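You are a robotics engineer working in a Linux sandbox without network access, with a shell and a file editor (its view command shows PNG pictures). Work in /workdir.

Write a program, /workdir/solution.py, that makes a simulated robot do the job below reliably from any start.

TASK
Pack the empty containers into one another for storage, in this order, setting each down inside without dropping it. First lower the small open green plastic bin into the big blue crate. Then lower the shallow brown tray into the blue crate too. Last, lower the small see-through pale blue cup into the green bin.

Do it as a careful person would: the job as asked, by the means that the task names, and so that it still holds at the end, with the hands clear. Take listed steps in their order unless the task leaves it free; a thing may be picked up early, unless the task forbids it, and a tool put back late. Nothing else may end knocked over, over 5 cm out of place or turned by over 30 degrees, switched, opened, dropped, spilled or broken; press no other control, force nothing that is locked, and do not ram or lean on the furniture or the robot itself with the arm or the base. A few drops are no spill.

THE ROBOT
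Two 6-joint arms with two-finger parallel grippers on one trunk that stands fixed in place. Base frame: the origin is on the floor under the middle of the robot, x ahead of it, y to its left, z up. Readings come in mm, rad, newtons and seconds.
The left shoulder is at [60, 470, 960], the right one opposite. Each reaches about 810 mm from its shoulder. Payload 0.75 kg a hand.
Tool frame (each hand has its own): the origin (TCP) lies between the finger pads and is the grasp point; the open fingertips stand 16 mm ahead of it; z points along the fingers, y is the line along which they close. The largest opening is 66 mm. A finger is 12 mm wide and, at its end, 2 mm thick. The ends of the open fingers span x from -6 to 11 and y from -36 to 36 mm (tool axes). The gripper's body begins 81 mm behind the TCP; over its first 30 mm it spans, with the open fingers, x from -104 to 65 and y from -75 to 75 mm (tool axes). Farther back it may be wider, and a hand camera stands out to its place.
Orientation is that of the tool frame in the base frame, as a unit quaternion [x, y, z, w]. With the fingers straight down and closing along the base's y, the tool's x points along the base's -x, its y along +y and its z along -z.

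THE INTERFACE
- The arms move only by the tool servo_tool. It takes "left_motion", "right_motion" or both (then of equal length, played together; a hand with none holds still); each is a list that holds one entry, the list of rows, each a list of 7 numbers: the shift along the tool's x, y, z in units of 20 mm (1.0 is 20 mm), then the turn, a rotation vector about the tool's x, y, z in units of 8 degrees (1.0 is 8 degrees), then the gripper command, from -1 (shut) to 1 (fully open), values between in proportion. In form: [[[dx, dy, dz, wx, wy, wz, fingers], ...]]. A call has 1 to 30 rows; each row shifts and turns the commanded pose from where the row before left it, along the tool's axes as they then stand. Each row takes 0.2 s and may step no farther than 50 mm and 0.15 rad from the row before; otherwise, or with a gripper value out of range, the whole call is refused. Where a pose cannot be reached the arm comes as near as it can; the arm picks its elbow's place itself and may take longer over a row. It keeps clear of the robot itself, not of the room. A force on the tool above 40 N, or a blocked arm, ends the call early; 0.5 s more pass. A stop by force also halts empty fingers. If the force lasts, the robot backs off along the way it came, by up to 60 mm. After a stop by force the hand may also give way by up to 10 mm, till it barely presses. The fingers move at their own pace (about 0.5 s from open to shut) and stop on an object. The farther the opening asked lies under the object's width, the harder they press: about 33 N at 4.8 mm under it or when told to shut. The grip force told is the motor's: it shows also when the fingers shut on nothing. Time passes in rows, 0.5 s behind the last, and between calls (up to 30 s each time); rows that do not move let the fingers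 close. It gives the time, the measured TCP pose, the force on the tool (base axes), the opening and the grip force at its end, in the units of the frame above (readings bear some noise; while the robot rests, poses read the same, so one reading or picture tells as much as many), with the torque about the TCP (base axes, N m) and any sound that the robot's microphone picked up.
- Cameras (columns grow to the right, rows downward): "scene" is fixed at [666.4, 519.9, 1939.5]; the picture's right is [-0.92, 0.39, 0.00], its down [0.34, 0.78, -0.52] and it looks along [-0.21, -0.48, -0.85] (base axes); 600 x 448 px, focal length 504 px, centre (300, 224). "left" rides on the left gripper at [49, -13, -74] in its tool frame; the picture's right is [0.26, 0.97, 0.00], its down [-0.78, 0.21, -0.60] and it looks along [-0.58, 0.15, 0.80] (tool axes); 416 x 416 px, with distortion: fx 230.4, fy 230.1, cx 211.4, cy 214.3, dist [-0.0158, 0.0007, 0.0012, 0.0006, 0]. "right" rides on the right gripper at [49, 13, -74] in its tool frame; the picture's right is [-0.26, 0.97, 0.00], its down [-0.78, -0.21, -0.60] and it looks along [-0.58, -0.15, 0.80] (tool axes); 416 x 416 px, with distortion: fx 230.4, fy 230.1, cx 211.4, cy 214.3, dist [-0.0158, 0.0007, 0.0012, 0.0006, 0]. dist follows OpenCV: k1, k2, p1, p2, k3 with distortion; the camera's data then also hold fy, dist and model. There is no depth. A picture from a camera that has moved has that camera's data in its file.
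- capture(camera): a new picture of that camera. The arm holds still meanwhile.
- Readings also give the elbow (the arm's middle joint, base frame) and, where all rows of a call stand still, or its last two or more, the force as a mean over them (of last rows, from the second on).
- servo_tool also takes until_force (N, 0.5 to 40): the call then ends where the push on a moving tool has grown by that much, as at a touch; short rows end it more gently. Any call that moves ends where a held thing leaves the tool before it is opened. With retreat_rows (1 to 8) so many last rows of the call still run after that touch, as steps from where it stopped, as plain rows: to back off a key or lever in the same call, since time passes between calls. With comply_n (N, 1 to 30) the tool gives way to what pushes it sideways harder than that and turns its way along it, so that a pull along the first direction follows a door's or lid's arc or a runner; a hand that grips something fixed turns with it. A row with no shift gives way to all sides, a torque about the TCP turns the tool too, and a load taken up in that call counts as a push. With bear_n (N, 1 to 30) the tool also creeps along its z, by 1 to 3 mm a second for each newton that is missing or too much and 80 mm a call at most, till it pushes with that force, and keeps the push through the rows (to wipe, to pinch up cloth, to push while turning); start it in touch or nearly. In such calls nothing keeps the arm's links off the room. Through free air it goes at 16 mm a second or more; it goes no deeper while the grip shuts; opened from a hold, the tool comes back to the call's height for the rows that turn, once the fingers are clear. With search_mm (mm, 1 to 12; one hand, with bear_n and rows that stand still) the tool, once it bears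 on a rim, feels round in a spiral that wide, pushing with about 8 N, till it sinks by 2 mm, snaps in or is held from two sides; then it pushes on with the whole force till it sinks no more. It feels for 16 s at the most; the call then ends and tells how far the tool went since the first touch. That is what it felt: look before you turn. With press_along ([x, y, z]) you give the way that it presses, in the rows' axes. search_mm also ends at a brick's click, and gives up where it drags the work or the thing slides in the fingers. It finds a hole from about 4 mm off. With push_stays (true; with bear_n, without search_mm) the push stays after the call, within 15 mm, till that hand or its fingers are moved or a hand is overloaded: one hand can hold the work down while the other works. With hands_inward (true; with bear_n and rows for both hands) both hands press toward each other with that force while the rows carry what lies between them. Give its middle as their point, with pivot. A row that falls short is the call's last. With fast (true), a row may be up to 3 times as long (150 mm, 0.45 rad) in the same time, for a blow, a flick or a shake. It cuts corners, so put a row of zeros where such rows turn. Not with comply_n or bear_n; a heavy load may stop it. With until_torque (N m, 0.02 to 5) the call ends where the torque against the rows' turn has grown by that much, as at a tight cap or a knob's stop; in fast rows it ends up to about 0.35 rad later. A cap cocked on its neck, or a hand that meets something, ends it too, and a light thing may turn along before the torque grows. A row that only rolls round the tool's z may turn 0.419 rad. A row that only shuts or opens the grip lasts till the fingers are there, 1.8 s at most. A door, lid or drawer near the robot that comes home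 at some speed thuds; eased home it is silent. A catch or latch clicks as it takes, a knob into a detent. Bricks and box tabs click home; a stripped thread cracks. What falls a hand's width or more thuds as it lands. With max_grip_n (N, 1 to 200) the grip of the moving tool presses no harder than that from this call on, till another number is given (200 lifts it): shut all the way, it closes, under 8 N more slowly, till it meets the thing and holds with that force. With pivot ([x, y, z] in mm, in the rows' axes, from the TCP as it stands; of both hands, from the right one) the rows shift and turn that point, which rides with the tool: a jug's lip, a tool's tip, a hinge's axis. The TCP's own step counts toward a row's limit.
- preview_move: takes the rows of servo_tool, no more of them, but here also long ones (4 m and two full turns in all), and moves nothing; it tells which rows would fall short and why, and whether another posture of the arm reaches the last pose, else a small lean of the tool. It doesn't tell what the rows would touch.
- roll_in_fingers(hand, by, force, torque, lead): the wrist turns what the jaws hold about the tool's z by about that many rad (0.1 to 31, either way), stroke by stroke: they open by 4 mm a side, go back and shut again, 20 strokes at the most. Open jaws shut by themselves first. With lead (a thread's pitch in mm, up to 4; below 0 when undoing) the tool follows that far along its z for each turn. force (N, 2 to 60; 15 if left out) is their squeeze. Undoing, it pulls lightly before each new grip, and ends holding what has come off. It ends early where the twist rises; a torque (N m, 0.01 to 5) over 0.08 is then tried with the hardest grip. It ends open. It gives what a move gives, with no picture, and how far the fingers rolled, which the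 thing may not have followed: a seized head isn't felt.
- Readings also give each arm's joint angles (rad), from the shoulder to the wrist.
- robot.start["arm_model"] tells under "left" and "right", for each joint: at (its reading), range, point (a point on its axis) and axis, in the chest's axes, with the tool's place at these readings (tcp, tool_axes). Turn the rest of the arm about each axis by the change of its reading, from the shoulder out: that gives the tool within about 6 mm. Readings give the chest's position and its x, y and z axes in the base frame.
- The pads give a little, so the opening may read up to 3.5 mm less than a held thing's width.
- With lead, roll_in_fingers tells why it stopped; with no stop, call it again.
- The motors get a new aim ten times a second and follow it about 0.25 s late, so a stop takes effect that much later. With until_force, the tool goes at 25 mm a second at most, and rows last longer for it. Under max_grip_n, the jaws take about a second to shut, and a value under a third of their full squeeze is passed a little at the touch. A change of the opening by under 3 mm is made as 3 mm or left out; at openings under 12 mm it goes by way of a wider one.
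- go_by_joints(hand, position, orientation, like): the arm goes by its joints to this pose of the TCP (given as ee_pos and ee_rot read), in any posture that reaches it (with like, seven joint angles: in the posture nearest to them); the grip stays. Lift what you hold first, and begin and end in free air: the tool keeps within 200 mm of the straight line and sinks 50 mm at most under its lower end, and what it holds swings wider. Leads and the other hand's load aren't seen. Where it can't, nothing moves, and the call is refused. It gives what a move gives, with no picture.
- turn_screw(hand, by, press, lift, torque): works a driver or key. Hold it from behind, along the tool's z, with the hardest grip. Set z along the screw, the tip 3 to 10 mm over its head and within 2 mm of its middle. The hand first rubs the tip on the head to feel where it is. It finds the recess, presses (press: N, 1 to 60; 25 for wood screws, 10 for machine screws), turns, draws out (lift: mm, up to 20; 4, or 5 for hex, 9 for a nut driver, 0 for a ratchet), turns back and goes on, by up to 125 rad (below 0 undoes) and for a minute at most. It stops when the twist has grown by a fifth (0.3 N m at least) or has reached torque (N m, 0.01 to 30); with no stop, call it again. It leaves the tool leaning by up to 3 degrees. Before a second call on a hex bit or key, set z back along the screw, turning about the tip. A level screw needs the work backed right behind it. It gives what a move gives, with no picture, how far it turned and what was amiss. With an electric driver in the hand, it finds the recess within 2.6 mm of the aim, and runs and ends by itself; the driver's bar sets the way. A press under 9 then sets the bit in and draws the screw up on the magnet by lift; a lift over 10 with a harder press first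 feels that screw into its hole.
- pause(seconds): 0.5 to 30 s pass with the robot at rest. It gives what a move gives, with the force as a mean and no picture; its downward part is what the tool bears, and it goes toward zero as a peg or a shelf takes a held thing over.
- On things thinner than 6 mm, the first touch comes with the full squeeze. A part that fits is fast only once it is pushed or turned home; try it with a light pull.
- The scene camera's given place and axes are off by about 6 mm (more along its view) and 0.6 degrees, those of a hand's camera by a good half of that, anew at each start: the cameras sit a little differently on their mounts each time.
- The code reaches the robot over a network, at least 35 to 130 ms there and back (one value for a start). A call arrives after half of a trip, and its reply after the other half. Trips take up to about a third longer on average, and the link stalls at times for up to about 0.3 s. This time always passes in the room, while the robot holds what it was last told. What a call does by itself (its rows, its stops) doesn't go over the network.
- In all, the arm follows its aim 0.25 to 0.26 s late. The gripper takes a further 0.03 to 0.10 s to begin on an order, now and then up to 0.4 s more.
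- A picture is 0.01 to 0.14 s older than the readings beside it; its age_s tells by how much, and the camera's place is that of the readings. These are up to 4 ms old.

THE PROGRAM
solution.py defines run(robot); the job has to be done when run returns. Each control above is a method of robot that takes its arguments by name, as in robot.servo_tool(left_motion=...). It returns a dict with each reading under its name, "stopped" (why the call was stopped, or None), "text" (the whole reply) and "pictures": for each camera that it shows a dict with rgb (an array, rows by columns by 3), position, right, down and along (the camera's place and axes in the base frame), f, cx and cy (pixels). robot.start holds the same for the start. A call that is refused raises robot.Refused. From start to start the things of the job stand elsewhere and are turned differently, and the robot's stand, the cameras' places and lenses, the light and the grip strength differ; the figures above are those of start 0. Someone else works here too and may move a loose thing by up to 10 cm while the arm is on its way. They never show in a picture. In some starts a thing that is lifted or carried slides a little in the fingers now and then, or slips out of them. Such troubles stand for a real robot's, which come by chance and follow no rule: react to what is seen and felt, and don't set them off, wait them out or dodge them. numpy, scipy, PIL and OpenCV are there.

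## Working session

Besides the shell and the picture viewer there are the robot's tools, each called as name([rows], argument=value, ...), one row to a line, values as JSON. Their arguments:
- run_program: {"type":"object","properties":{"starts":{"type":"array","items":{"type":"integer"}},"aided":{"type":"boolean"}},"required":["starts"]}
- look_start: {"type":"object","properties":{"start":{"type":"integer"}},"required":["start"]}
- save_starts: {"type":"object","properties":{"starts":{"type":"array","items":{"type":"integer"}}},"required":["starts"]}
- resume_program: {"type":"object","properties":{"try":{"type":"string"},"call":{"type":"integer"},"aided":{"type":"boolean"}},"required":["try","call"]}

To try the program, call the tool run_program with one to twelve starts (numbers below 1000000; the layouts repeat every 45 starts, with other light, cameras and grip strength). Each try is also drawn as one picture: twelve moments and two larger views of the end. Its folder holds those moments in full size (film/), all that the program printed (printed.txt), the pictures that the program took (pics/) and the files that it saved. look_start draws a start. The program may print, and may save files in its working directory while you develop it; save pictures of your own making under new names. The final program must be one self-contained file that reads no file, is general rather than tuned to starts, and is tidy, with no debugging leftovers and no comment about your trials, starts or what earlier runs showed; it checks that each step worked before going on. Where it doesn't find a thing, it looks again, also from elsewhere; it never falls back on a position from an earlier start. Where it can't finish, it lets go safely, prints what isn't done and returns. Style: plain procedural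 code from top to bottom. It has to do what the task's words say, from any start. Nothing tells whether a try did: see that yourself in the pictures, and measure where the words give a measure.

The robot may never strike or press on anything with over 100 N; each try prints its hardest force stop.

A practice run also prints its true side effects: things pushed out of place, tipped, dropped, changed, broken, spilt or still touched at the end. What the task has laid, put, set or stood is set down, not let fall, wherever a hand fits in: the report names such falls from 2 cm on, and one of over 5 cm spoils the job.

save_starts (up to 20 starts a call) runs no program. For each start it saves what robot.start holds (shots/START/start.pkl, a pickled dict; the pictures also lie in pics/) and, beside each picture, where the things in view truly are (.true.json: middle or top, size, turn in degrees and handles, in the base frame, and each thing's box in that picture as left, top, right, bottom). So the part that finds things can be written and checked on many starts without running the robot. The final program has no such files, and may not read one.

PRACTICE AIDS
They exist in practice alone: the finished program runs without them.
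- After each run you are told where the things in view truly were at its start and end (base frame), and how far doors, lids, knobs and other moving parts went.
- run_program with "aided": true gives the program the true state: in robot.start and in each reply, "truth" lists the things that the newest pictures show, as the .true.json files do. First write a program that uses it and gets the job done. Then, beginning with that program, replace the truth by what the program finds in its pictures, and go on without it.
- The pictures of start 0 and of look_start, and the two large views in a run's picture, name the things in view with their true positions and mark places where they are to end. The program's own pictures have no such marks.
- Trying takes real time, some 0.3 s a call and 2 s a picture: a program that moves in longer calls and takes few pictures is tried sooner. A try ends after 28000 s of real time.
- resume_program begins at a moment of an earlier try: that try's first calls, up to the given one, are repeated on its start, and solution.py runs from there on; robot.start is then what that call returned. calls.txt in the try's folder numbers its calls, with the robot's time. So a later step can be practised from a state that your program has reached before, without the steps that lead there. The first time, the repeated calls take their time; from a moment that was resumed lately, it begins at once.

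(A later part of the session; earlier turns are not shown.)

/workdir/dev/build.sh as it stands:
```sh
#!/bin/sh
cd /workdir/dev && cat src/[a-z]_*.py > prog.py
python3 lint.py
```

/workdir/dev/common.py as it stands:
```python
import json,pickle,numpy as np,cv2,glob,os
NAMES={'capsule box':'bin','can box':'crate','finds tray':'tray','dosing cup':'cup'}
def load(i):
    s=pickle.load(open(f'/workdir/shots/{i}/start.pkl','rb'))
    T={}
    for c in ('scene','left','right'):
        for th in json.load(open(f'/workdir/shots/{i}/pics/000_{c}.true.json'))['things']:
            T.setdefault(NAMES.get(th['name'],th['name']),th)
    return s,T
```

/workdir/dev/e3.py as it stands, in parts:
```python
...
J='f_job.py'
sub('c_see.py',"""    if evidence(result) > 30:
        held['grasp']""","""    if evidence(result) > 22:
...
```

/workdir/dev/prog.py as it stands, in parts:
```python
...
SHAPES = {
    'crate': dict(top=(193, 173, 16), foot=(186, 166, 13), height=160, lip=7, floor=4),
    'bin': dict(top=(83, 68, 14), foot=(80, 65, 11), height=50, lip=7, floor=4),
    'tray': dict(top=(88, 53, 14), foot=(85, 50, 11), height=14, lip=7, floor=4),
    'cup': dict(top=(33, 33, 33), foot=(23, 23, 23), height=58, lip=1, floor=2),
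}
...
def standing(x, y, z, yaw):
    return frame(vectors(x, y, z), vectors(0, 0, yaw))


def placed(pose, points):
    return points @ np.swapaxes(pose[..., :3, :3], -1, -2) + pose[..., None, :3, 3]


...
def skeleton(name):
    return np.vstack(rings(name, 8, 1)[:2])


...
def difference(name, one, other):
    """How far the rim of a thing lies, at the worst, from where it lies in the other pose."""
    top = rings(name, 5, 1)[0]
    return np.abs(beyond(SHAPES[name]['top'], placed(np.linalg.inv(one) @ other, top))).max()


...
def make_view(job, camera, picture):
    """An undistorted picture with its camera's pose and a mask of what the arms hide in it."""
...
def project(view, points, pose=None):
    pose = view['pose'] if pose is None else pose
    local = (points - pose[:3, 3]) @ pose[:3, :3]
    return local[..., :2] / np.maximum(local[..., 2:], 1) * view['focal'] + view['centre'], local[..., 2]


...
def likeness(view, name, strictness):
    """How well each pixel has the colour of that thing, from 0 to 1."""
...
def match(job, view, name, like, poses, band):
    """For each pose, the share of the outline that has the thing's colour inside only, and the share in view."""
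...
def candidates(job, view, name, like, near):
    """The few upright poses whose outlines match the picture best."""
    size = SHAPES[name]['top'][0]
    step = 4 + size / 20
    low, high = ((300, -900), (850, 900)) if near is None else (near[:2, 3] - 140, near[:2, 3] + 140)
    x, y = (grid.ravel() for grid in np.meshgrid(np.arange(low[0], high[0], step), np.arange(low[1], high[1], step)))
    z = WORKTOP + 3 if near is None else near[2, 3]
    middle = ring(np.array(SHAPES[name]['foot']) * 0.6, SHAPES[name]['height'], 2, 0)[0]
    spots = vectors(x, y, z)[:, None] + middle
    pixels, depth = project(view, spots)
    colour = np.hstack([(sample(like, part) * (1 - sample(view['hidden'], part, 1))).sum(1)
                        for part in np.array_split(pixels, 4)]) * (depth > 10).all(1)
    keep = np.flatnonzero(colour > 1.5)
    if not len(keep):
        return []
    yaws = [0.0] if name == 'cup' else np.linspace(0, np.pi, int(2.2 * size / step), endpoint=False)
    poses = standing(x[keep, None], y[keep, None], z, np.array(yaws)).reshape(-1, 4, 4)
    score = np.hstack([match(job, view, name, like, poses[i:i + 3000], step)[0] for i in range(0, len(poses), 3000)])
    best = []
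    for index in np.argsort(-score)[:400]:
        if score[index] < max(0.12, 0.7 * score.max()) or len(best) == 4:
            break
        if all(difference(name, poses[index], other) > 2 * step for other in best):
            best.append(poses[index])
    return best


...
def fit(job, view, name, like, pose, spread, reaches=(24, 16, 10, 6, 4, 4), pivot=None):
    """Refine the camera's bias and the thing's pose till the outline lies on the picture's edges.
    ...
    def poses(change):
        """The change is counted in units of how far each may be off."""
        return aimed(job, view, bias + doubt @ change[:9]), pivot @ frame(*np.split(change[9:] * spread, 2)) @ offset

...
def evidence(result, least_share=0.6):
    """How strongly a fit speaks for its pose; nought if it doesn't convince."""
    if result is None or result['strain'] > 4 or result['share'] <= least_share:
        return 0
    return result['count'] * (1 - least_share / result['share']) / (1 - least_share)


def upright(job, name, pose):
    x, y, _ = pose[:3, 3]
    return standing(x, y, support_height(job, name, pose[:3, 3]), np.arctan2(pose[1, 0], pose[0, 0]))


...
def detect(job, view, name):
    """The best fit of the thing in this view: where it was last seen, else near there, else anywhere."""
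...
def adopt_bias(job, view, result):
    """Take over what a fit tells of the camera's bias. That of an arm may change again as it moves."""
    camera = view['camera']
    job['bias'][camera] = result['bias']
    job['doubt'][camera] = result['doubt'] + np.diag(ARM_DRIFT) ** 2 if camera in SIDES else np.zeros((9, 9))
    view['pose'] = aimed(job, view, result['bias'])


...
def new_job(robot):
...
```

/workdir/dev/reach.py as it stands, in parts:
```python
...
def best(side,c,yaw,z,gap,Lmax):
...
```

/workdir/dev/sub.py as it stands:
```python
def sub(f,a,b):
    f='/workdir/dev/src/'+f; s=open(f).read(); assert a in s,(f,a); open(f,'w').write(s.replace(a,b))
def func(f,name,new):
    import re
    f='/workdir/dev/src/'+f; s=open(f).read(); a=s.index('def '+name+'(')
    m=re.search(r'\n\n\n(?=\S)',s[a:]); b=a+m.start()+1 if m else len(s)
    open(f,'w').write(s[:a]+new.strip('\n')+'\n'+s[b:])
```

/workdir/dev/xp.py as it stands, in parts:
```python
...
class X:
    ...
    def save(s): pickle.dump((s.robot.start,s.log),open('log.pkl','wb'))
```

View /tmp/a.png

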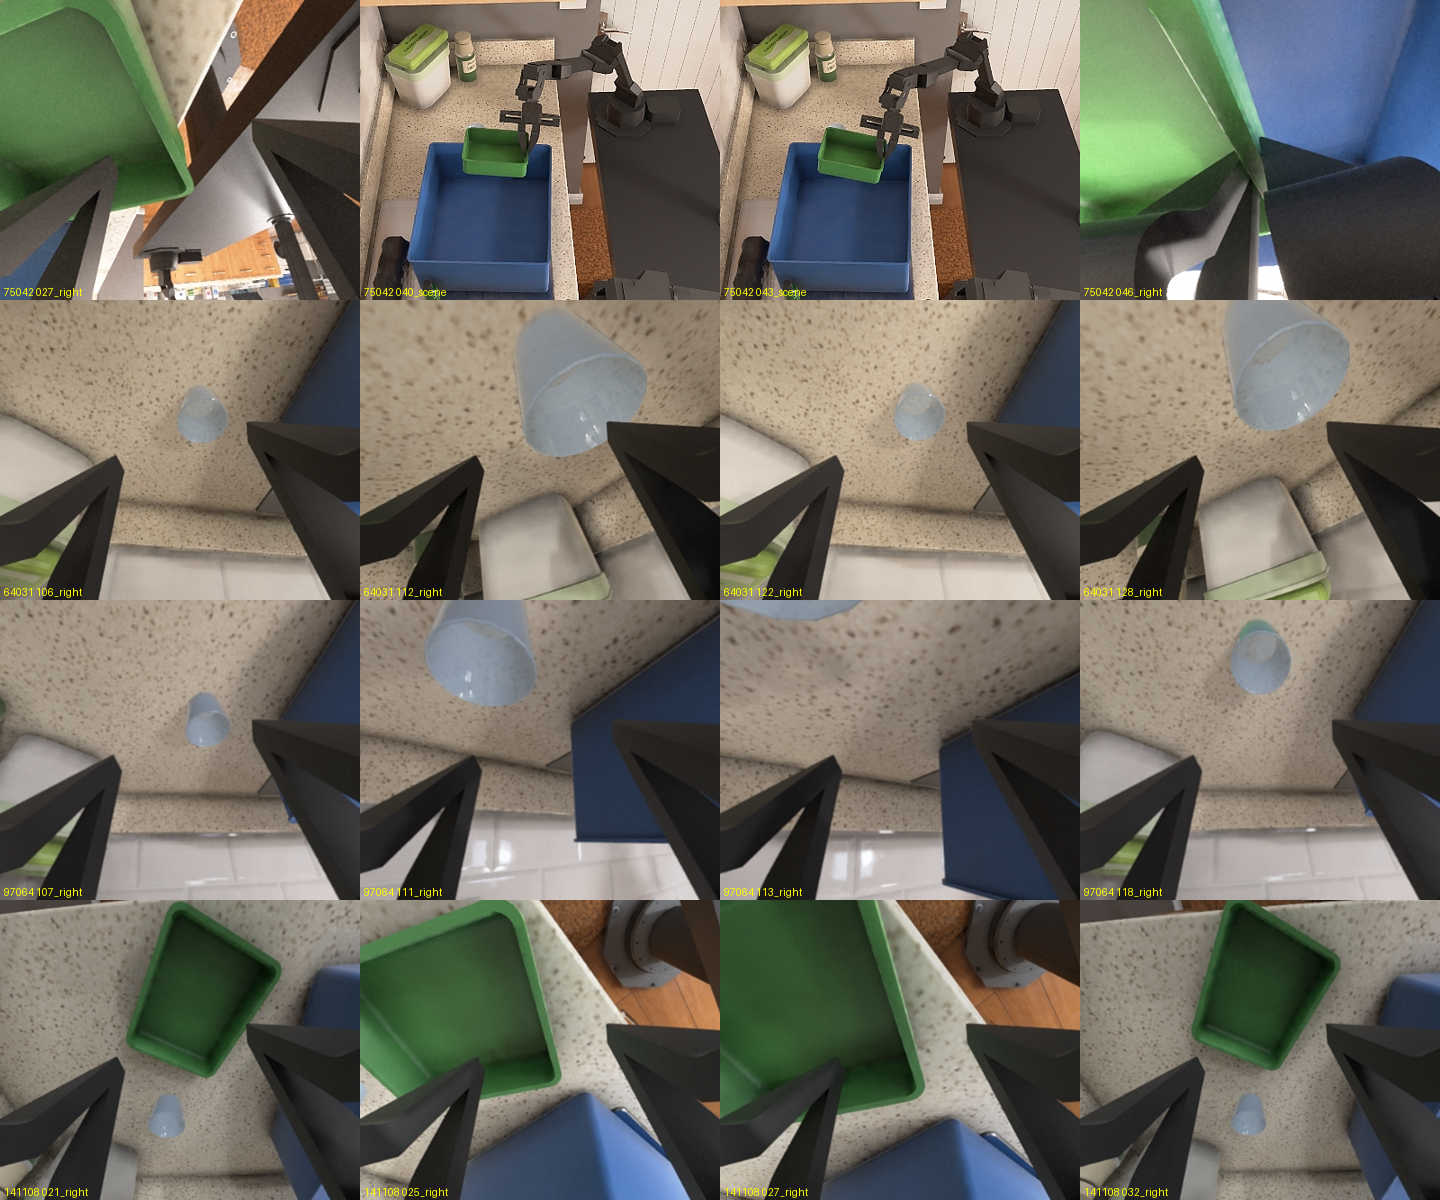

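save_starts(starts=[300001,300014,300027,300040,300053,300066,300079,300092,300105,300118,300131,300144,300157,300170,300183,300196,300209,300222,300235,300248])

```text
shots/300001: start.pkl, pics/000_scene.true.json, pics/000_right.true.json, pics/000_left.true.json
shots/300014: start.pkl, pics/000_scene.true.json, pics/000_right.true.json, pics/000_left.true.json
shots/300027: start.pkl, pics/000_scene.true.json, pics/000_right.true.json, pics/000_left.true.json
shots/300040: start.pkl, pics/000_scene.true.json, pics/000_right.true.json, pics/000_left.true.json
shots/300053: start.pkl, pics/000_scene.true.json, pics/000_right.true.json, pics/000_left.true.json
shots/300066: start.pkl, pics/000_scene.true.json, pics/000_right.true.json, pics/000_left.true.json
shots/300079: start.pkl, pics/000_scene.true.json, pics/000_right.true.json, pics/000_left.true.json
shots/300092: start.pkl, pics/000_scene.true.json, pics/000_right.true.json, pics/000_left.true.json
shots/300105: start.pkl, pics/000_scene.true.json, pics/000_right.true.json, pics/000_left.true.json
shots/300118: start.pkl, pics/000_scene.true.json, pics/000_right.true.json, pics/000_left.true.json
shots/300131: start.pkl, pics/000_scene.true.json, pics/000_right.true.json, pics/000_left.true.json
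shots/300144: start.pkl, pics/000_scene.true.json, pics/000_right.true.json, pics/000_left.true.json
shots/300157: start.pkl, pics/000_scene.true.json, pics/000_right.true.json, pics/000_left.true.json
shots/300170: start.pkl, pics/000_scene.true.json, pics/000_right.true.json, pics/000_left.true.json
shots/300183: start.pkl, pics/000_scene.true.json, pics/000_right.true.json, pics/000_left.true.json
shots/300196: start.pkl, pics/000_scene.true.json, pics/000_right.true.json, pics/000_left.true.json
shots/300209: start.pkl, pics/000_scene.true.json, pics/000_right.true.json, pics/000_left.true.json
shots/300222: start.pkl, pics/000_scene.true.json, pics/000_right.true.json, pics/000_left.true.json
shots/300235: start.pkl, pics/000_scene.true.json, pics/000_right.true.json, pics/000_left.true.json
shots/300248: start.pkl, pics/000_scene.true.json, pics/000_right.true.json, pics/000_left.true.json
```

save_starts(starts=[300261,300274,300287,300300,300313,300326,300339,300352,300365,300378,300391,300404,300417,300430,300443,300456,300469,300482,300495,300508])

```text
shots/300261: start.pkl, pics/000_scene.true.json, pics/000_right.true.json, pics/000_left.true.json
shots/300274: start.pkl, pics/000_scene.true.json, pics/000_right.true.json, pics/000_left.true.json
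shots/300287: start.pkl, pics/000_scene.true.json, pics/000_right.true.json, pics/000_left.true.json
shots/300300: start.pkl, pics/000_scene.true.json, pics/000_right.true.json, pics/000_left.true.json
shots/300313: start.pkl, pics/000_scene.true.json, pics/000_right.true.json, pics/000_left.true.json
shots/300326: start.pkl, pics/000_scene.true.json, pics/000_right.true.json, pics/000_left.true.json
shots/300339: start.pkl, pics/000_scene.true.json, pics/000_right.true.json, pics/000_left.true.json
shots/300352: start.pkl, pics/000_scene.true.json, pics/000_right.true.json, pics/000_left.true.json
shots/300365: start.pkl, pics/000_scene.true.json, pics/000_right.true.json, pics/000_left.true.json
shots/300378: start.pkl, pics/000_scene.true.json, pics/000_right.true.json, pics/000_left.true.json
shots/300391: start.pkl, pics/000_scene.true.json, pics/000_right.true.json, pics/000_left.true.json
shots/300404: start.pkl, pics/000_scene.true.json, pics/000_right.true.json, pics/000_left.true.json
shots/300417: start.pkl, pics/000_scene.true.json, pics/000_right.true.json, pics/000_left.true.json
shots/300430: start.pkl, pics/000_scene.true.json, pics/000_right.true.json, pics/000_left.true.json
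shots/300443: start.pkl, pics/000_scene.true.json, pics/000_right.true.json, pics/000_left.true.json
shots/300456: start.pkl, pics/000_scene.true.json, pics/000_right.true.json, pics/000_left.true.json
shots/300469: start.pkl, pics/000_scene.true.json, pics/000_right.true.json, pics/000_left.true.json
shots/300482: start.pkl, pics/000_scene.true.json, pics/000_right.true.json, pics/000_left.true.json
shots/300495: start.pkl, pics/000_scene.true.json, pics/000_right.true.json, pics/000_left.true.json
shots/300508: start.pkl, pics/000_scene.true.json, pics/000_right.true.json, pics/000_left.true.json
```

```bash
cd /workdir/dev && cat > t36.py <<'E'
import os,glob,pickle,types,json,numpy as np
import prog as P
from common import NAMES
from multiprocessing import Pool
def one(st):
    s=pickle.load(open(f'/workdir/shots/{st}/start.pkl','rb')); job=P.new_job(types.SimpleNamespace(start=s))
    T=json.load(open(glob.glob(f'/workdir/shots/{st}/**/*scene*.true.json',recursive=True)[0])); T=T if isinstance(T,list) else T.get('things',T)
    t={NAMES.get(t['name']):t for t in T}['crate']
    r=P.detect(job,P.make_view(job,'scene',s['pictures']['scene']),'crate'); g=np.array(list(job['gain'].values()))
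    if r is None: return st,0,999,999,g.min(),g.max()
    return st,P.evidence(r,.4),np.linalg.norm(r['pose'][:2,3]-t['centre'][:2]),abs((np.degrees(np.arctan2(r['pose'][1,0],r['pose'][0,0]))-t['yaw']+90)%180-90),g.min(),g.max()
if __name__=='__main__':
    R=np.array(Pool(2).map(one,sorted(int(x) for x in os.listdir('/workdir/shots'))))
    np.set_printoptions(precision=2,suppress=True)
    print(len(R),'evidence',np.sort(R[:,1])[:6],'shift',np.sort(R[:,2])[-6:],'yaw',np.sort(R[:,3])[-6:],'gain',R[:,4].min(),R[:,5].max()); print(R[(R[:,3]>3)|(R[:,2]>22)|(R[:,1]<55)])
E
OMP_NUM_THREADS=1 python3 t36.py
```

```text
175 evidence [37.67 54.33 56.   59.   61.   61.  ] shift [18.64 18.66 18.95 19.33 19.55 96.65] yaw [ 1.01  1.01  1.02  1.14  1.29 89.5 ] gain 0.7735042735042735 1.381679389312977
[[    26.       54.33     12.65      0.52      0.97      1.2 ]
 [300001.       59.       96.65     89.5       0.95      1.07]
 [300287.       37.67      2.87      0.52      0.97      1.23]]
```

```bash
cd /workdir/dev && cat > t37.py <<'E'
import sys,glob,json,pickle,types,numpy as np,cv2
import prog as P
from common import NAMES
from PIL import Image
ims=[]
for st in sys.argv[1:]:
    s=pickle.load(open(f'/workdir/shots/{st}/start.pkl','rb')); job=P.new_job(types.SimpleNamespace(start=s))
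    T=json.load(open(glob.glob(f'/workdir/shots/{st}/**/*scene*.true.json',recursive=True)[0])); T=T if isinstance(T,list) else T.get('things',T)
    t={NAMES.get(t['name']):t for t in T}['crate']; tp=P.standing(*t['centre'][:2],912,np.radians(t['yaw']))
    v=P.make_view(job,'scene',s['pictures']['scene']); n='crate'; print(st,t['centre'],t['yaw'],s['pictures']['scene']['position'])
    f=lambda q: q and (q['count'],round(q['share'],2),round(q['strain'],1),round(q['vagueness']),q['pose'][:3,3].round().tolist(),round(np.degrees(np.arctan2(q['pose'][1,0],q['pose'][0,0]))))
    like=P.likeness(v,n,1)
    for p in P.candidates(job,v,n,like,None): print('  ',p[:2,3],*f(P.fit(job,v,n,like,P.upright(job,n,p),P.LOOSE)))
    print('  true',*f(P.fit(job,v,n,like,tp,P.LOOSE)))
    im=np.clip(v['image'],0,255).astype(np.uint8).copy(); im[v['hidden']>0]//=2
    r=P.detect(job,v,n)
    for pose,c in ((tp,(0,255,0)),(r['pose'],(255,0,0))):
        for p in P.project(v,P.placed(pose,P.skeleton(n)))[0]: cv2.circle(im,tuple(p.round().astype(int).tolist()),1,c,-1)
    ims.append(im)
Image.fromarray(np.hstack(ims)).save('/tmp/a.png')
E
python3 t37.py 300001 300287
```

```text
300001 [508.0, -68.0, 994.0] 2.0 [-533.5 -719.8 1789.1]
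   [ 463.8 -108.3] 61.0 0.95 1.7 15 [430.0, -125.0, 912.0] 92
   [ 463.8  -121.95] 61.0 0.95 1.7 15 [430.0, -125.0, 912.0] 92
  true 90.0 0.94 1.3 13 [509.0, -59.0, 911.0] 2
300287 [568.0, 82.0, 994.0] 5.0 [  72.4 -521.3 1836. ]
   [573.    96.45] 61.0 0.64 0.7 10 [567.0, 85.0, 912.0] 4
  true 60.0 0.62 0.7 10 [567.0, 84.0, 912.0] 4
```

View /tmp/a.png

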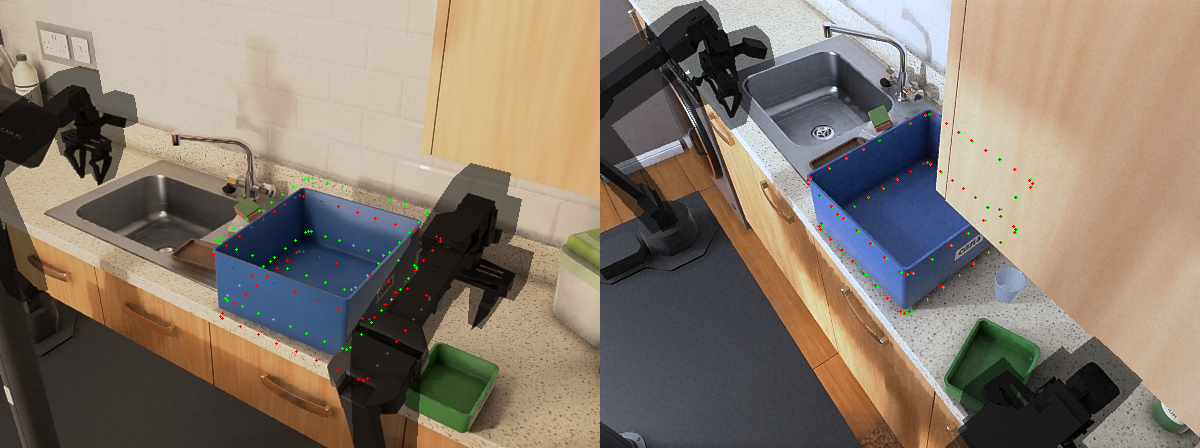

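```bash
cd /workdir/dev && OMP_NUM_THREADS=1 python3 - <<'E'
from sub import *
sub('c_see.py',"""        if all(difference(name, poses[index], other) > 2 * step for other in best):
            best.append(poses[index])
""","""        pose = poses[index]
        if all(difference(name, pose, other) > 2 * step or abs(pose[:2, 0] @ other[:2, 0]) < 0.7 for other in best):
            best.append(pose)
""")
sub('c_see.py','"""The few upright poses whose outlines match the picture best."""','"""The few upright poses, each placed or turned otherwise, whose outlines match the picture best."""')
E
./build.sh; python3 t37.py 300001; OMP_NUM_THREADS=1 python3 t36.py
cat > t38.py <<'E'
import os,glob,pickle,types,json,numpy as np
import prog as P
from common import NAMES
from multiprocessing import Pool
def one(st):
    s=pickle.load(open(f'/workdir/shots/{st}/start.pkl','rb')); job=P.new_job(types.SimpleNamespace(start=s))
    T=json.load(open(glob.glob(f'/workdir/shots/{st}/**/*scene*.true.json',recursive=True)[0])); T=T if isinstance(T,list) else T.get('things',T)
    T={NAMES.get(t['name']):t for t in T}; v=P.make_view(job,'scene',s['pictures']['scene']); o=[]
    r=P.detect(job,v,'crate'); P.adopt_bias(job,v,r); job['where']['crate']=r['pose']; off=r['pose'][:2,3]-T['crate']['centre'][:2]
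    for n in P.GOES_INTO:
        r=P.detect(job,v,n)
        if r is None: o+=[np.nan]*2
        elif n not in T: o+=[999,0]
        else: o+=[np.linalg.norm(r['pose'][:2,3]-T[n]['centre'][:2]-off),(n!='cup')*abs((np.degrees(np.arctan2(r['pose'][1,0],r['pose'][0,0]))-T[n]['yaw']+90)%180-90)]
    return [st]+o
if __name__=='__main__':
    R=np.array(Pool(2).map(one,sorted(int(x) for x in os.listdir('/workdir/shots') if int(x)>1000)))
    np.set_printoptions(precision=1,suppress=True); print(len(R),'unseen',np.isnan(R).sum(0)[1::2],'worst',np.nanmax(R,0)[1:]); print(R[(R[:,1:]>15).any(1)])
E
OMP_NUM_THREADS=1 python3 t38.py
```

```text
300001 [508.0, -68.0, 994.0] 2.0 [-533.5 -719.8 1789.1]
   [ 463.8 -108.3] 61.0 0.95 1.7 15 [430.0, -125.0, 912.0] 92
   [ 463.8  -121.95] 61.0 0.95 1.7 15 [430.0, -125.0, 912.0] 92
  true 90.0 0.94 1.3 13 [509.0, -59.0, 911.0] 2
175 evidence [37.67 54.33 56.   59.   61.   61.  ] shift [18.64 18.66 18.95 19.33 19.55 96.65] yaw [ 1.01  1.01  1.02  1.14  1.29 89.5 ] gain 0.7735042735042735 1.381679389312977
[[    26.       54.33     12.65      0.52      0.97      1.2 ]
 [300001.       59.       96.65     89.5       0.95      1.07]
 [300287.       37.67      2.87      0.52      0.97      1.23]]
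60 unseen [ 2 11  8] worst [11.7  2.   5.8  1.8  7.3  0. ]
[]
```

```bash
cd /workdir; cmp solution.py dev/prog_v028.py && echo same; wc -l solution.py dev/src/*.py; diff dev/prog.py dev/prog_v028.py
```

```text
same
  1138 solution.py
   180 dev/src/a_head.py
    96 dev/src/b_arm.py
   326 dev/src/c_see.py
   198 dev/src/d_plan.py
   118 dev/src/e_move.py
   221 dev/src/f_job.py
  2277 total
391c391
<     """The few upright poses, each placed or turned otherwise, whose outlines match the picture best."""
---
>     """The few upright poses whose outlines match the picture best."""
412,414c412,413
<         pose = poses[index]
<         if all(difference(name, pose, other) > 2 * step or abs(pose[:2, 0] @ other[:2, 0]) < 0.7 for other in best):
<             best.append(pose)
---
>         if all(difference(name, poses[index], other) > 2 * step for other in best):
>             best.append(poses[index])
```

```bash
cd /workdir/dev; cat src/c_see.py; cat t37.py; cat t36.py
```

```text
# ---------------------------------------------------------------- finding things in pictures

def camera_pose(picture):
    axes = Rotation.from_matrix(np.c_[picture['right'], picture['down'], picture['along']])
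    return frame(picture['position'], axes.as_rotvec())


def white_balance(picture):
    """The factors that give the worktop and the walls their usual pale colour, whatever the light and the camera."""
    pixels = picture['rgb'][picture['rgb'].max(-1) < 253] + 1.0
    gain = PALE / np.median(pixels / pixels.sum(1, keepdims=True), 0)
    for _ in range(2):
        pale = pixels[np.ptp(pixels * gain, axis=1) < 0.1 * (pixels * gain).sum(1)]
        gain = PALE / np.median(pale[pale.sum(1) >= np.percentile(pale.sum(1), 60)], 0)
    return gain


def aimed(job, view, bias):
    """Where the view's camera is if its stand, or the joints of its arm, are off by this much."""
    return nudged(view['told'], *np.split(view['levers'] @ bias, 2)) @ job['mount'][view['camera']]


def make_view(job, camera, picture):
    """An undistorted picture with its camera's pose and a mask of what the arms hide in it."""
    image, focal = picture['rgb'], picture['f']
    if 'dist' in picture:
        lens, ideal = (np.array([[focal, 0, picture['cx']], [0, fy, picture['cy']], [0, 0, 1]])
                       for fy in (picture['fy'], focal))
        maps = cv2.initUndistortRectifyMap(lens, np.array(picture['dist'], float), None, ideal,
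                                           image.shape[1::-1], cv2.CV_32FC1)
        image = cv2.remap(image, *maps, cv2.INTER_LINEAR, borderMode=cv2.BORDER_REPLICATE)
    told = camera_pose(picture) @ np.linalg.inv(job['told_mount'][camera])
    view = dict(camera=camera, image=np.float32(image * job['gain'][camera]), focal=focal,
                centre=(picture['cx'], picture['cy']), hidden=np.zeros(image.shape[:2], np.float32),
                told=told, levers=joint_levers(camera, told) if camera in SIDES else np.eye(6, 9))
    view['pose'] = aimed(job, view, job['bias'][camera])
    for side in SIDES:
        tool = true_pose(job, side, told) if side == camera else tool_now(job, side)
        for sign in (-1, 1):
            hide(view, placed(tool, finger(sign, job['reply'][side + '_finger_gap'], 3 if side == camera else 10)))
        if side != camera:
            elbow, wrist, _ = posture(side, tool)
            for part in hand_parts(side):
                hide(view, placed(tool, part), 12)
            for limb in ((SHOULDER[side], elbow), (elbow, wrist), (wrist, placed(tool, -100 * UP[None])[0])):
                hide(view, np.array(limb), 32)
    return view


def project(view, points, pose=None):
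    pose = view['pose'] if pose is None else pose
    local = (points - pose[:3, 3]) @ pose[:3, :3]
    return local[..., :2] / np.maximum(local[..., 2:], 1) * view['focal'] + view['centre'], local[..., 2]


def hide(view, points, margin=0):
    pixels, depth = project(view, (points[:, None] + CUBE * margin).reshape(-1, 3))
    if (depth > 3).sum() > 2:
        cv2.fillConvexPoly(view['hidden'], cv2.convexHull(pixels[depth > 3].clip(-9000, 9000).astype(np.int32)), 1)


def sample(image, pixels, outside=0):
    return cv2.remap(image, pixels.astype(np.float32), None, cv2.INTER_LINEAR, borderValue=outside)


def behind_crate(job, name, eye, points):
    """Which points a wall of the crate hides from the eye."""
    if name not in GOES_INTO or 'crate' not in job['where']:
        return np.zeros(points.shape[:-1], bool)
    back = np.linalg.inv(job['where']['crate'])
    points = placed(back, points)
    ray = placed(back, eye[None])[0] - points
    rim = (SHAPES['crate']['height'] + 8 - points[..., 2]) / np.maximum(ray[..., 2], 1)
    half, step = np.array(SHAPES['crate']['top'][:2]) - 4, ray[..., :2] + 1e-6
    one, other = (-half - points[..., :2]) / step, (half - points[..., :2]) / step
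    enter, leave = np.minimum(one, other).max(-1), np.maximum(one, other).min(-1)
    return (enter < leave) & (leave > 0) & (np.where(enter > 0, enter, leave) < np.minimum(rim, 1))


def likeness(view, name, strictness):
    """How well each pixel has the colour of that thing, from 0 to 1."""
    red, green, blue = np.moveaxis(cv2.GaussianBlur(view['image'], (0, 0), 0.7), -1, 0)
    total = red + green + blue + 15
    warmth, scale = (red - blue) / total, total * strictness
    if name == 'crate':
        return ramp((blue - red) / scale, 0.04, 0.14)
    if name == 'bin':
        return ramp((green - np.maximum(red, blue)) / scale, 0.02, 0.08)
    if name == 'tray':
        return ramp((red - green) / scale, 0.04, 0.09) * ramp((red - blue) / scale, 0.06, 0.13) * ramp(total, 560, 460)
    worktop = (total > 250) & (warmth > 0.01) & (warmth < 0.17) & (np.abs(2 * green - red - blue) < 0.06 * total)
    usual = float(np.percentile(warmth[worktop], 60)) if worktop.sum() > 500 else 0.08
    return ramp((usual - warmth) / strictness, 0.025, 0.08) * ramp(total, 180, 280) * ramp(warmth, -0.2, -0.13)


def match(job, view, name, like, poses, band):
    """For each pose, the share of the outline that has the thing's colour inside only, and the share in view."""
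    top, foot, normal = rings(name, 6, 1)
    points = placed(poses, np.vstack([top - band * normal, foot - band * normal,
                                      top + band * normal, foot + band * normal]))
    pixels, depth = project(view, points)
    unseen = (sample(view['hidden'], pixels, 1) > 0) | (depth < 10)
    unseen |= behind_crate(job, name, view['pose'][:3, 3], points)
    colour = np.where(unseen, 1, sample(like, pixels)).reshape(len(poses), 2, 2, -1).min(2)
    unseen = unseen.reshape(len(poses), 2, 2, -1)
    inside, outside = colour[:, 0], 1 - colour[:, 1]
    seen = ~unseen[:, 0].all(1)
    agreement = (inside * outside - 0.7 * (1 - inside)) * seen
    return agreement.mean(1), (seen & ~unseen[:, 1].any(1)).mean(1)


def candidates(job, view, name, like, near):
    """The few upright poses, each placed or turned otherwise, whose outlines match the picture best."""
    size = SHAPES[name]['top'][0]
    step = 4 + size / 20
    low, high = ((300, -900), (850, 900)) if near is None else (near[:2, 3] - 140, near[:2, 3] + 140)
    x, y = (grid.ravel() for grid in np.meshgrid(np.arange(low[0], high[0], step), np.arange(low[1], high[1], step)))
    z = WORKTOP + 3 if near is None else near[2, 3]
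    middle = ring(np.array(SHAPES[name]['foot']) * 0.6, SHAPES[name]['height'], 2, 0)[0]
    spots = vectors(x, y, z)[:, None] + middle
    pixels, depth = project(view, spots)
    colour = np.hstack([(sample(like, part) * (1 - sample(view['hidden'], part, 1))).sum(1)
                        for part in np.array_split(pixels, 4)]) * (depth > 10).all(1)
    keep = np.flatnonzero(colour > 1.5)
    if not len(keep):
        return []
    yaws = [0.0] if name == 'cup' else np.linspace(0, np.pi, int(2.2 * size / step), endpoint=False)
    poses = standing(x[keep, None], y[keep, None], z, np.array(yaws)).reshape(-1, 4, 4)
    score = np.hstack([match(job, view, name, like, poses[i:i + 3000], step)[0] for i in range(0, len(poses), 3000)])
    best = []
    for index in np.argsort(-score)[:400]:
        if score[index] < max(0.12, 0.7 * score.max()) or len(best) == 4:
            break
        pose = poses[index]
        if all(difference(name, pose, other) > 2 * step or abs(pose[:2, 0] @ other[:2, 0]) < 0.7 for other in best):
            best.append(pose)
    return best


def visible_edges(name, eye):
    """Points on the edges that show from the eye, their directions, and which lie on the rim's inner side."""
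    if name == 'fingers':
        lines = [line for corners in (FINGER_TIP, FINGER_TIP[::-1] * (1, -1, 1)) for line in zip(corners, corners[1:])]
        points = np.vstack([np.linspace(a, b, 10)[1:-1] for a, b in lines])
        return points, np.repeat([unit(a - b) for a, b in lines], 8, 0), np.zeros(len(points), bool)
    top, foot, normal = rings(name, 20, 4)
    tangent = np.cross(UP, normal)
    facing = (unit(eye - foot) * unit(np.cross(tangent, top - foot))).sum(1)
    front = facing > 0
    low = facing > {'cup': 0, 'tray': 1}.get(name, 0.25)
    points, directions = [top[~front], foot[low]], [tangent[~front], tangent[low]]
    if name == 'cup':
        for i in np.flatnonzero(front != np.roll(front, -1)):
            points.append(top[i] + np.linspace(0.1, 0.9, 10)[:, None] * (foot[i] - top[i]))
            directions.append(np.tile(unit(top[i] - foot[i]) * (1 if front[i] else -1), (10, 1)))
    outer = sum(len(part) for part in points)
    if name != 'cup':
        points.append((top - SHAPES[name]['lip'] * normal)[front])
        directions.append(-tangent[front])
    points = np.vstack(points)
    return points, np.vstack(directions), np.arange(len(points)) >= outer


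def find_edges(view, like, pixels, normal, on_lip, radius):
    """Along each normal: the offset of the thing's edge in the picture, and whether there is one."""
    offsets = np.arange(-radius - 3, radius + 3.01, 0.5)
    line = pixels[:, None] + offsets[:, None] * normal[:, None]
    colour, member = sample(view['image'], line), sample(like, line)
    level = np.cumsum(np.where(on_lip[:, None], 4 * np.log(colour.sum(-1) + 30), member), 1)
    blocked = np.cumsum(sample(view['hidden'], line, 1), 1)
    at = np.arange(6, len(offsets) - 6)
    drop = (level[:, at - 1] - level[:, at - 6] - level[:, at + 5] + level[:, at]) / 5
    drop[on_lip[:, None] & (member[:, at - 3] < 0.5) | (blocked[:, at + 5] > blocked[:, at - 6])] = 0
    best = (drop * np.exp(-0.35 * (offsets[at] / radius) ** 2)).argmax(1)
    rows, peak = np.arange(len(best)), at[best]
    contrast = unit(colour[rows, peak - 5] - colour[rows, peak + 5])
    weight = np.maximum(((colour[:, :-2] - colour[:, 2:]) * contrast[:, None]).sum(-1), 0) ** 2
    weight *= np.abs(np.arange(1, len(offsets) - 1) - peak[:, None]) <= 4
    return (weight * offsets[1:-1]).sum(1) / (weight.sum(1) + 1e-6), drop[rows, best] > 0.4


def fit(job, view, name, like, pose, spread, reaches=(24, 16, 10, 6, 4, 4), pivot=None):
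    """Refine the camera's bias and the thing's pose till the outline lies on the picture's edges.

    spread says how far the thing may be shifted and turned about the pivot, reaches how far off edges are sought.
    """
    bias, doubt = job['bias'][view['camera']], np.linalg.cholesky(job['doubt'][view['camera']] + 1e-12 * np.eye(9))
    pivot = pose if pivot is None else pivot
    offset = np.linalg.inv(pivot) @ pose

    def poses(change):
        """The change is counted in units of how far each may be off."""
        return aimed(job, view, bias + doubt @ change[:9]), pivot @ frame(*np.split(change[9:] * spread, 2)) @ offset

    def shown(change, points):
        camera, thing = poses(change)
        return project(view, placed(thing, points), camera)

    change = np.zeros(15)
    for reach in reaches:
        camera, thing = poses(change)
        points, direction, on_lip = visible_edges(name, (np.linalg.inv(thing) @ camera)[:3, 3])
        pixels, depth = shown(change, points)
        normal = unit(shown(change, points + direction / 2)[0] - pixels)[:, ::-1] * (-1, 1)
        seen = (depth > 25) & (sample(view['hidden'], pixels[None], 1)[0] == 0)
        seen &= ~behind_crate(job, name, camera[:3, 3], placed(thing, points))
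        if seen.sum() < 10:
            return None
        counts = np.where((name == 'fingers') | (points[:, 2] == points[:, 2].max()), 1, 0.25 * (name == 'cup'))
        radius = int(np.clip(reach * view['focal'] / np.median(depth[seen]), 3, 45))
        shift, found = find_edges(view, like, pixels[seen], normal[seen], on_lip[seen], radius)
        if found.sum() < 10:
            return None
        used = np.flatnonzero(seen)[found]
        points, normal, grain = points[used], normal[used], np.maximum(1, 1.2 * view['focal'] / depth[used])
        target = pixels[used] + shift[found, None] * normal
        for _ in range(4):
            miss, *varied = (((shown(change + step, points)[0] - target) * normal).sum(1) / grain
                             for step in [0, *np.eye(15) / 1000])
            slope = (np.array(varied) - miss).T * 1000
            weight = 0.25 / (1 + (miss / np.maximum(1, radius / grain / 4)) ** 2)
            left_open = np.linalg.inv(slope.T @ (slope * weight[:, None]) + np.eye(15))
            change = change - left_open @ (slope.T @ (weight * miss) + change)
    count = counts[used][np.abs(miss) < 1.5].sum()
    return dict(pose=poses(change)[1], bias=bias + doubt @ change[:9], doubt=doubt @ left_open[:9, :9] @ doubt.T,
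                count=count, share=count / max(counts[seen].sum(), 1), strain=np.abs(change).max(),
                vagueness=(np.sqrt(left_open.diagonal()[9:]) * spread)[:2].max())


def evidence(result, least_share=0.6):
    """How strongly a fit speaks for its pose; nought if it doesn't convince."""
    if result is None or result['strain'] > 4 or result['share'] <= least_share:
        return 0
    return result['count'] * (1 - least_share / result['share']) / (1 - least_share)


def upright(job, name, pose):
    x, y, _ = pose[:3, 3]
    return standing(x, y, support_height(job, name, pose[:3, 3]), np.arctan2(pose[1, 0], pose[0, 0]))


def best_fit(job, view, name, pose, spread, **how):
    """The most convincing of the fits that judge the thing's colour more and less strictly."""
    return max((fit(job, view, name, likeness(view, name, strictness), pose, spread, **how)
                for strictness in STRICTNESS), key=lambda result: evidence(result, 0.4))


def detect(job, view, name):
    """The best fit of the thing in this view: where it was last seen, else near there, else anywhere."""
    known = job['where'].get(name)
    if known is not None:
        result = best_fit(job, view, name, upright(job, name, known), NEARBY)
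        if evidence(result) > 14 and result['share'] > 0.75 and difference(name, known, result['pose']) < 20:
            return result
    least_share = 0.4 if name == 'crate' else 0.6
    likes = [likeness(view, name, strictness) for strictness in STRICTNESS]
    for near in ([] if known is None else [known]) + [None]:
        results = [fit(job, view, name, like, upright(job, name, pose), LOOSE)
                   for like in likes for pose in candidates(job, view, name, like, near)]
        best = max((result for result in results if result and result['vagueness'] < 20),
                   key=lambda result: evidence(result, least_share), default=None)
        if evidence(best, least_share) > 30:
            return best
    return None


def take_view(job, camera):
    return make_view(job, camera, job['robot'].capture(camera=camera)['pictures'][camera])


def adopt_bias(job, view, result):
    """Take over what a fit tells of the camera's bias. That of an arm may change again as it moves."""
    camera = view['camera']
    job['bias'][camera] = result['bias']
    job['doubt'][camera] = result['doubt'] + np.diag(ARM_DRIFT) ** 2 if camera in SIDES else np.zeros((9, 9))
    view['pose'] = aimed(job, view, result['bias'])


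def find_mount(job, views):
    """Tell from the open fingers, which stay dark in all of a hand's views, how its camera truly sits."""
    side = views[0]['camera']
    view = dict(views[0], image=np.max([view['image'] for view in views], 0), hidden=0 * views[0]['hidden'])
    camera = aimed(job, view, job['bias'][side])
    result = fit(dict(job, doubt={side: np.zeros((9, 9))}), view, 'fingers', -np.log(view['image'].max(-1) + 10),
                 camera @ np.linalg.inv(job['mount'][side]), (5, 5, 5, 0.006, 0.006, 0.006), (10, 6, 3, 2, 1), camera)
    if evidence(result, 0.4) > 15:
        job['mount'][side] = np.linalg.inv(result['pose']) @ camera


def observe(job, view, name):
    """Bring the thing's pose up to date from this view. Gives how far it has moved, or None if it is unseen.

    The scene camera is far off, so small differences in its pictures don't count.
    """
    result = detect(job, view, name)
    if result is None:
        return None
    known, pose = job['where'].get(name), result['pose']
    moved = np.inf if known is None else difference(name, known, pose)
    if view['camera'] in SIDES:
        adopt_bias(job, view, result)
    elif moved < (6 if name == 'crate' else 25):
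        return 0
    if known is not None and name == 'cup':
        pose[:3, :3] = known[:3, :3]
    elif known is not None:
        pose = min((pose, pose @ standing(0, 0, 0, np.pi)), key=lambda twin: np.abs(twin - known)[:2, :2].sum())
        for other in GOES_INTO:
            if name in MAY_HOLD[other] and other in job['where'] and within(job, name, job['where'][other][:3, 3]):
                job['where'][other] = pose @ np.linalg.inv(known) @ job['where'][other]
    job['where'][name] = pose
    return moved


def check_hold(job, view):
    """See how the held thing sits in the fingers. Gives how far it has slid, or None if it is hidden."""
    held = job['held']
    tool = tool_now(job, held['side'])
    pose = tool @ np.linalg.inv(held['grasp'])
    result = best_fit(job, view, held['name'], pose, (5, 5, 4, 0.08, 0.1, 0.05), pivot=tool)
    if evidence(result) < 22:
        return None
    held['grasp'] = np.linalg.inv(result['pose']) @ tool
    return np.linalg.norm(placed(result['pose'] - pose, skeleton(held['name'])), axis=1).max()
import sys,glob,json,pickle,types,numpy as np,cv2
import prog as P
from common import NAMES
from PIL import Image
ims=[]
for st in sys.argv[1:]:
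    s=pickle.load(open(f'/workdir/shots/{st}/start.pkl','rb')); job=P.new_job(types.SimpleNamespace(start=s))
    T=json.load(open(glob.glob(f'/workdir/shots/{st}/**/*scene*.true.json',recursive=True)[0])); T=T if isinstance(T,list) else T.get('things',T)
    t={NAMES.get(t['name']):t for t in T}['crate']; tp=P.standing(*t['centre'][:2],912,np.radians(t['yaw']))
    v=P.make_view(job,'scene',s['pictures']['scene']); n='crate'; print(st,t['centre'],t['yaw'],s['pictures']['scene']['position'])
    f=lambda q: q and (q['count'],round(q['share'],2),round(q['strain'],1),round(q['vagueness']),q['pose'][:3,3].round().tolist(),round(np.degrees(np.arctan2(q['pose'][1,0],q['pose'][0,0]))))
    like=P.likeness(v,n,1)
    for p in P.candidates(job,v,n,like,None): print('  ',p[:2,3],*f(P.fit(job,v,n,like,P.upright(job,n,p),P.LOOSE)))
    print('  true',*f(P.fit(job,v,n,like,tp,P.LOOSE)))
    im=np.clip(v['image'],0,255).astype(np.uint8).copy(); im[v['hidden']>0]//=2
    r=P.detect(job,v,n)
    for pose,c in ((tp,(0,255,0)),(r['pose'],(255,0,0))):
        for p in P.project(v,P.placed(pose,P.skeleton(n)))[0]: cv2.circle(im,tuple(p.round().astype(int).tolist()),1,c,-1)
    ims.append(im)
Image.fromarray(np.hstack(ims)).save('/tmp/a.png')
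import os,glob,pickle,types,json,numpy as np
import prog as P
from common import NAMES
from multiprocessing import Pool
def one(st):
    s=pickle.load(open(f'/workdir/shots/{st}/start.pkl','rb')); job=P.new_job(types.SimpleNamespace(start=s))
    T=json.load(open(glob.glob(f'/workdir/shots/{st}/**/*scene*.true.json',recursive=True)[0])); T=T if isinstance(T,list) else T.get('things',T)
    t={NAMES.get(t['name']):t for t in T}['crate']
    r=P.detect(job,P.make_view(job,'scene',s['pictures']['scene']),'crate'); g=np.array(list(job['gain'].values()))
    if r is None: return st,0,999,999,g.min(),g.max()
    return st,P.evidence(r,.4),np.linalg.norm(r['pose'][:2,3]-t['centre'][:2]),abs((np.degrees(np.arctan2(r['pose'][1,0],r['pose'][0,0]))-t['yaw']+90)%180-90),g.min(),g.max()
if __name__=='__main__':
    R=np.array(Pool(2).map(one,sorted(int(x) for x in os.listdir('/workdir/shots'))))
    np.set_printoptions(precision=2,suppress=True)
    print(len(R),'evidence',np.sort(R[:,1])[:6],'shift',np.sort(R[:,2])[-6:],'yaw',np.sort(R[:,3])[-6:],'gain',R[:,4].min(),R[:,5].max()); print(R[(R[:,3]>3)|(R[:,2]>22)|(R[:,1]<55)])
```

```bash
cd /workdir/dev; python3 t37.py 300001
cat > t39.py <<'E'
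import sys,glob,json,pickle,types,numpy as np,cv2
import prog as P
from common import NAMES
st=sys.argv[1]
s=pickle.load(open(f'/workdir/shots/{st}/start.pkl','rb')); job=P.new_job(types.SimpleNamespace(start=s))
T=json.load(open(glob.glob(f'/workdir/shots/{st}/**/*scene*.true.json',recursive=True)[0])); T=T if isinstance(T,list) else T.get('things',T)
t={NAMES.get(t['name']):t for t in T}['crate']; tp=P.standing(*t['centre'][:2],912,np.radians(t['yaw']))
v=P.make_view(job,'scene',s['pictures']['scene']); n='crate'
step=4+P.SHAPES[n]['top'][0]/20
print(P.SHAPES[n],step,P.STRICTNESS)
f=lambda q: q and (q['count'],round(q['share'],2),round(q['strain'],1),round(q['vagueness']),q['pose'][:3,3].round().tolist(),round(np.degrees(np.arctan2(q['pose'][1,0],q['pose'][0,0]))))
for k in P.STRICTNESS:
    like=P.likeness(v,n,k)
    c=P.candidates(job,v,n,like,None)
    print(k,'cands',[(p[:2,3].round().tolist(),round(np.degrees(np.arctan2(p[1,0],p[0,0])))) for p in c],P.match(job,v,n,like,np.array(c),step))
    print('true',P.match(job,v,n,like,tp[None],step))
    for p in c: print('   ',f(P.fit(job,v,n,like,P.upright(job,n,p),P.LOOSE)))
E
python3 t39.py 300001
```

```text
300001 [508.0, -68.0, 994.0] 2.0 [-533.5 -719.8 1789.1]
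   [ 463.8 -108.3] 61.0 0.95 1.7 15 [430.0, -125.0, 912.0] 92
   [ 463.8  -121.95] 61.0 0.95 1.7 15 [430.0, -125.0, 912.0] 92
  true 90.0 0.94 1.3 13 [509.0, -59.0, 911.0] 2
{'top': (193, 173, 16), 'foot': (186, 166, 13), 'height': 160, 'lip': 7, 'floor': 4} 13.65 (1.0, 0.6, 1.5)
1.0 cands [([464.0, -108.0], 93), ([464.0, -122.0], 99)] (array([0.5090007 , 0.40825415], dtype=float32), array([0.60714286, 0.60714286]))
true (array([-0.36911705], dtype=float32), array([0.71428571]))
    (np.float64(61.0), np.float64(0.95), np.float64(1.7), 15, [430.0, -125.0, 912.0], 92)
    (np.float64(61.0), np.float64(0.95), np.float64(1.7), 15, [430.0, -125.0, 912.0], 92)
0.6 cands [([464.0, -108.0], 93), ([464.0, -122.0], 99)] (array([0.62638694, 0.51054144], dtype=float32), array([0.60714286, 0.60714286]))
true (array([-0.3466597], dtype=float32), array([0.71428571]))
    (np.float64(61.0), np.float64(0.95), np.float64(1.7), 15, [430.0, -124.0, 913.0], 91)
    (np.float64(61.0), np.float64(0.95), np.float64(1.7), 15, [430.0, -125.0, 913.0], 91)
1.5 cands [([464.0, -108.0], 93)] (array([0.4062995], dtype=float32), array([0.60714286]))
true (array([-0.39846823], dtype=float32), array([0.71428571]))
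    (np.float64(43.0), np.float64(0.63), np.float64(0.5), 16, [457.0, -105.0, 912.0], 92)
```

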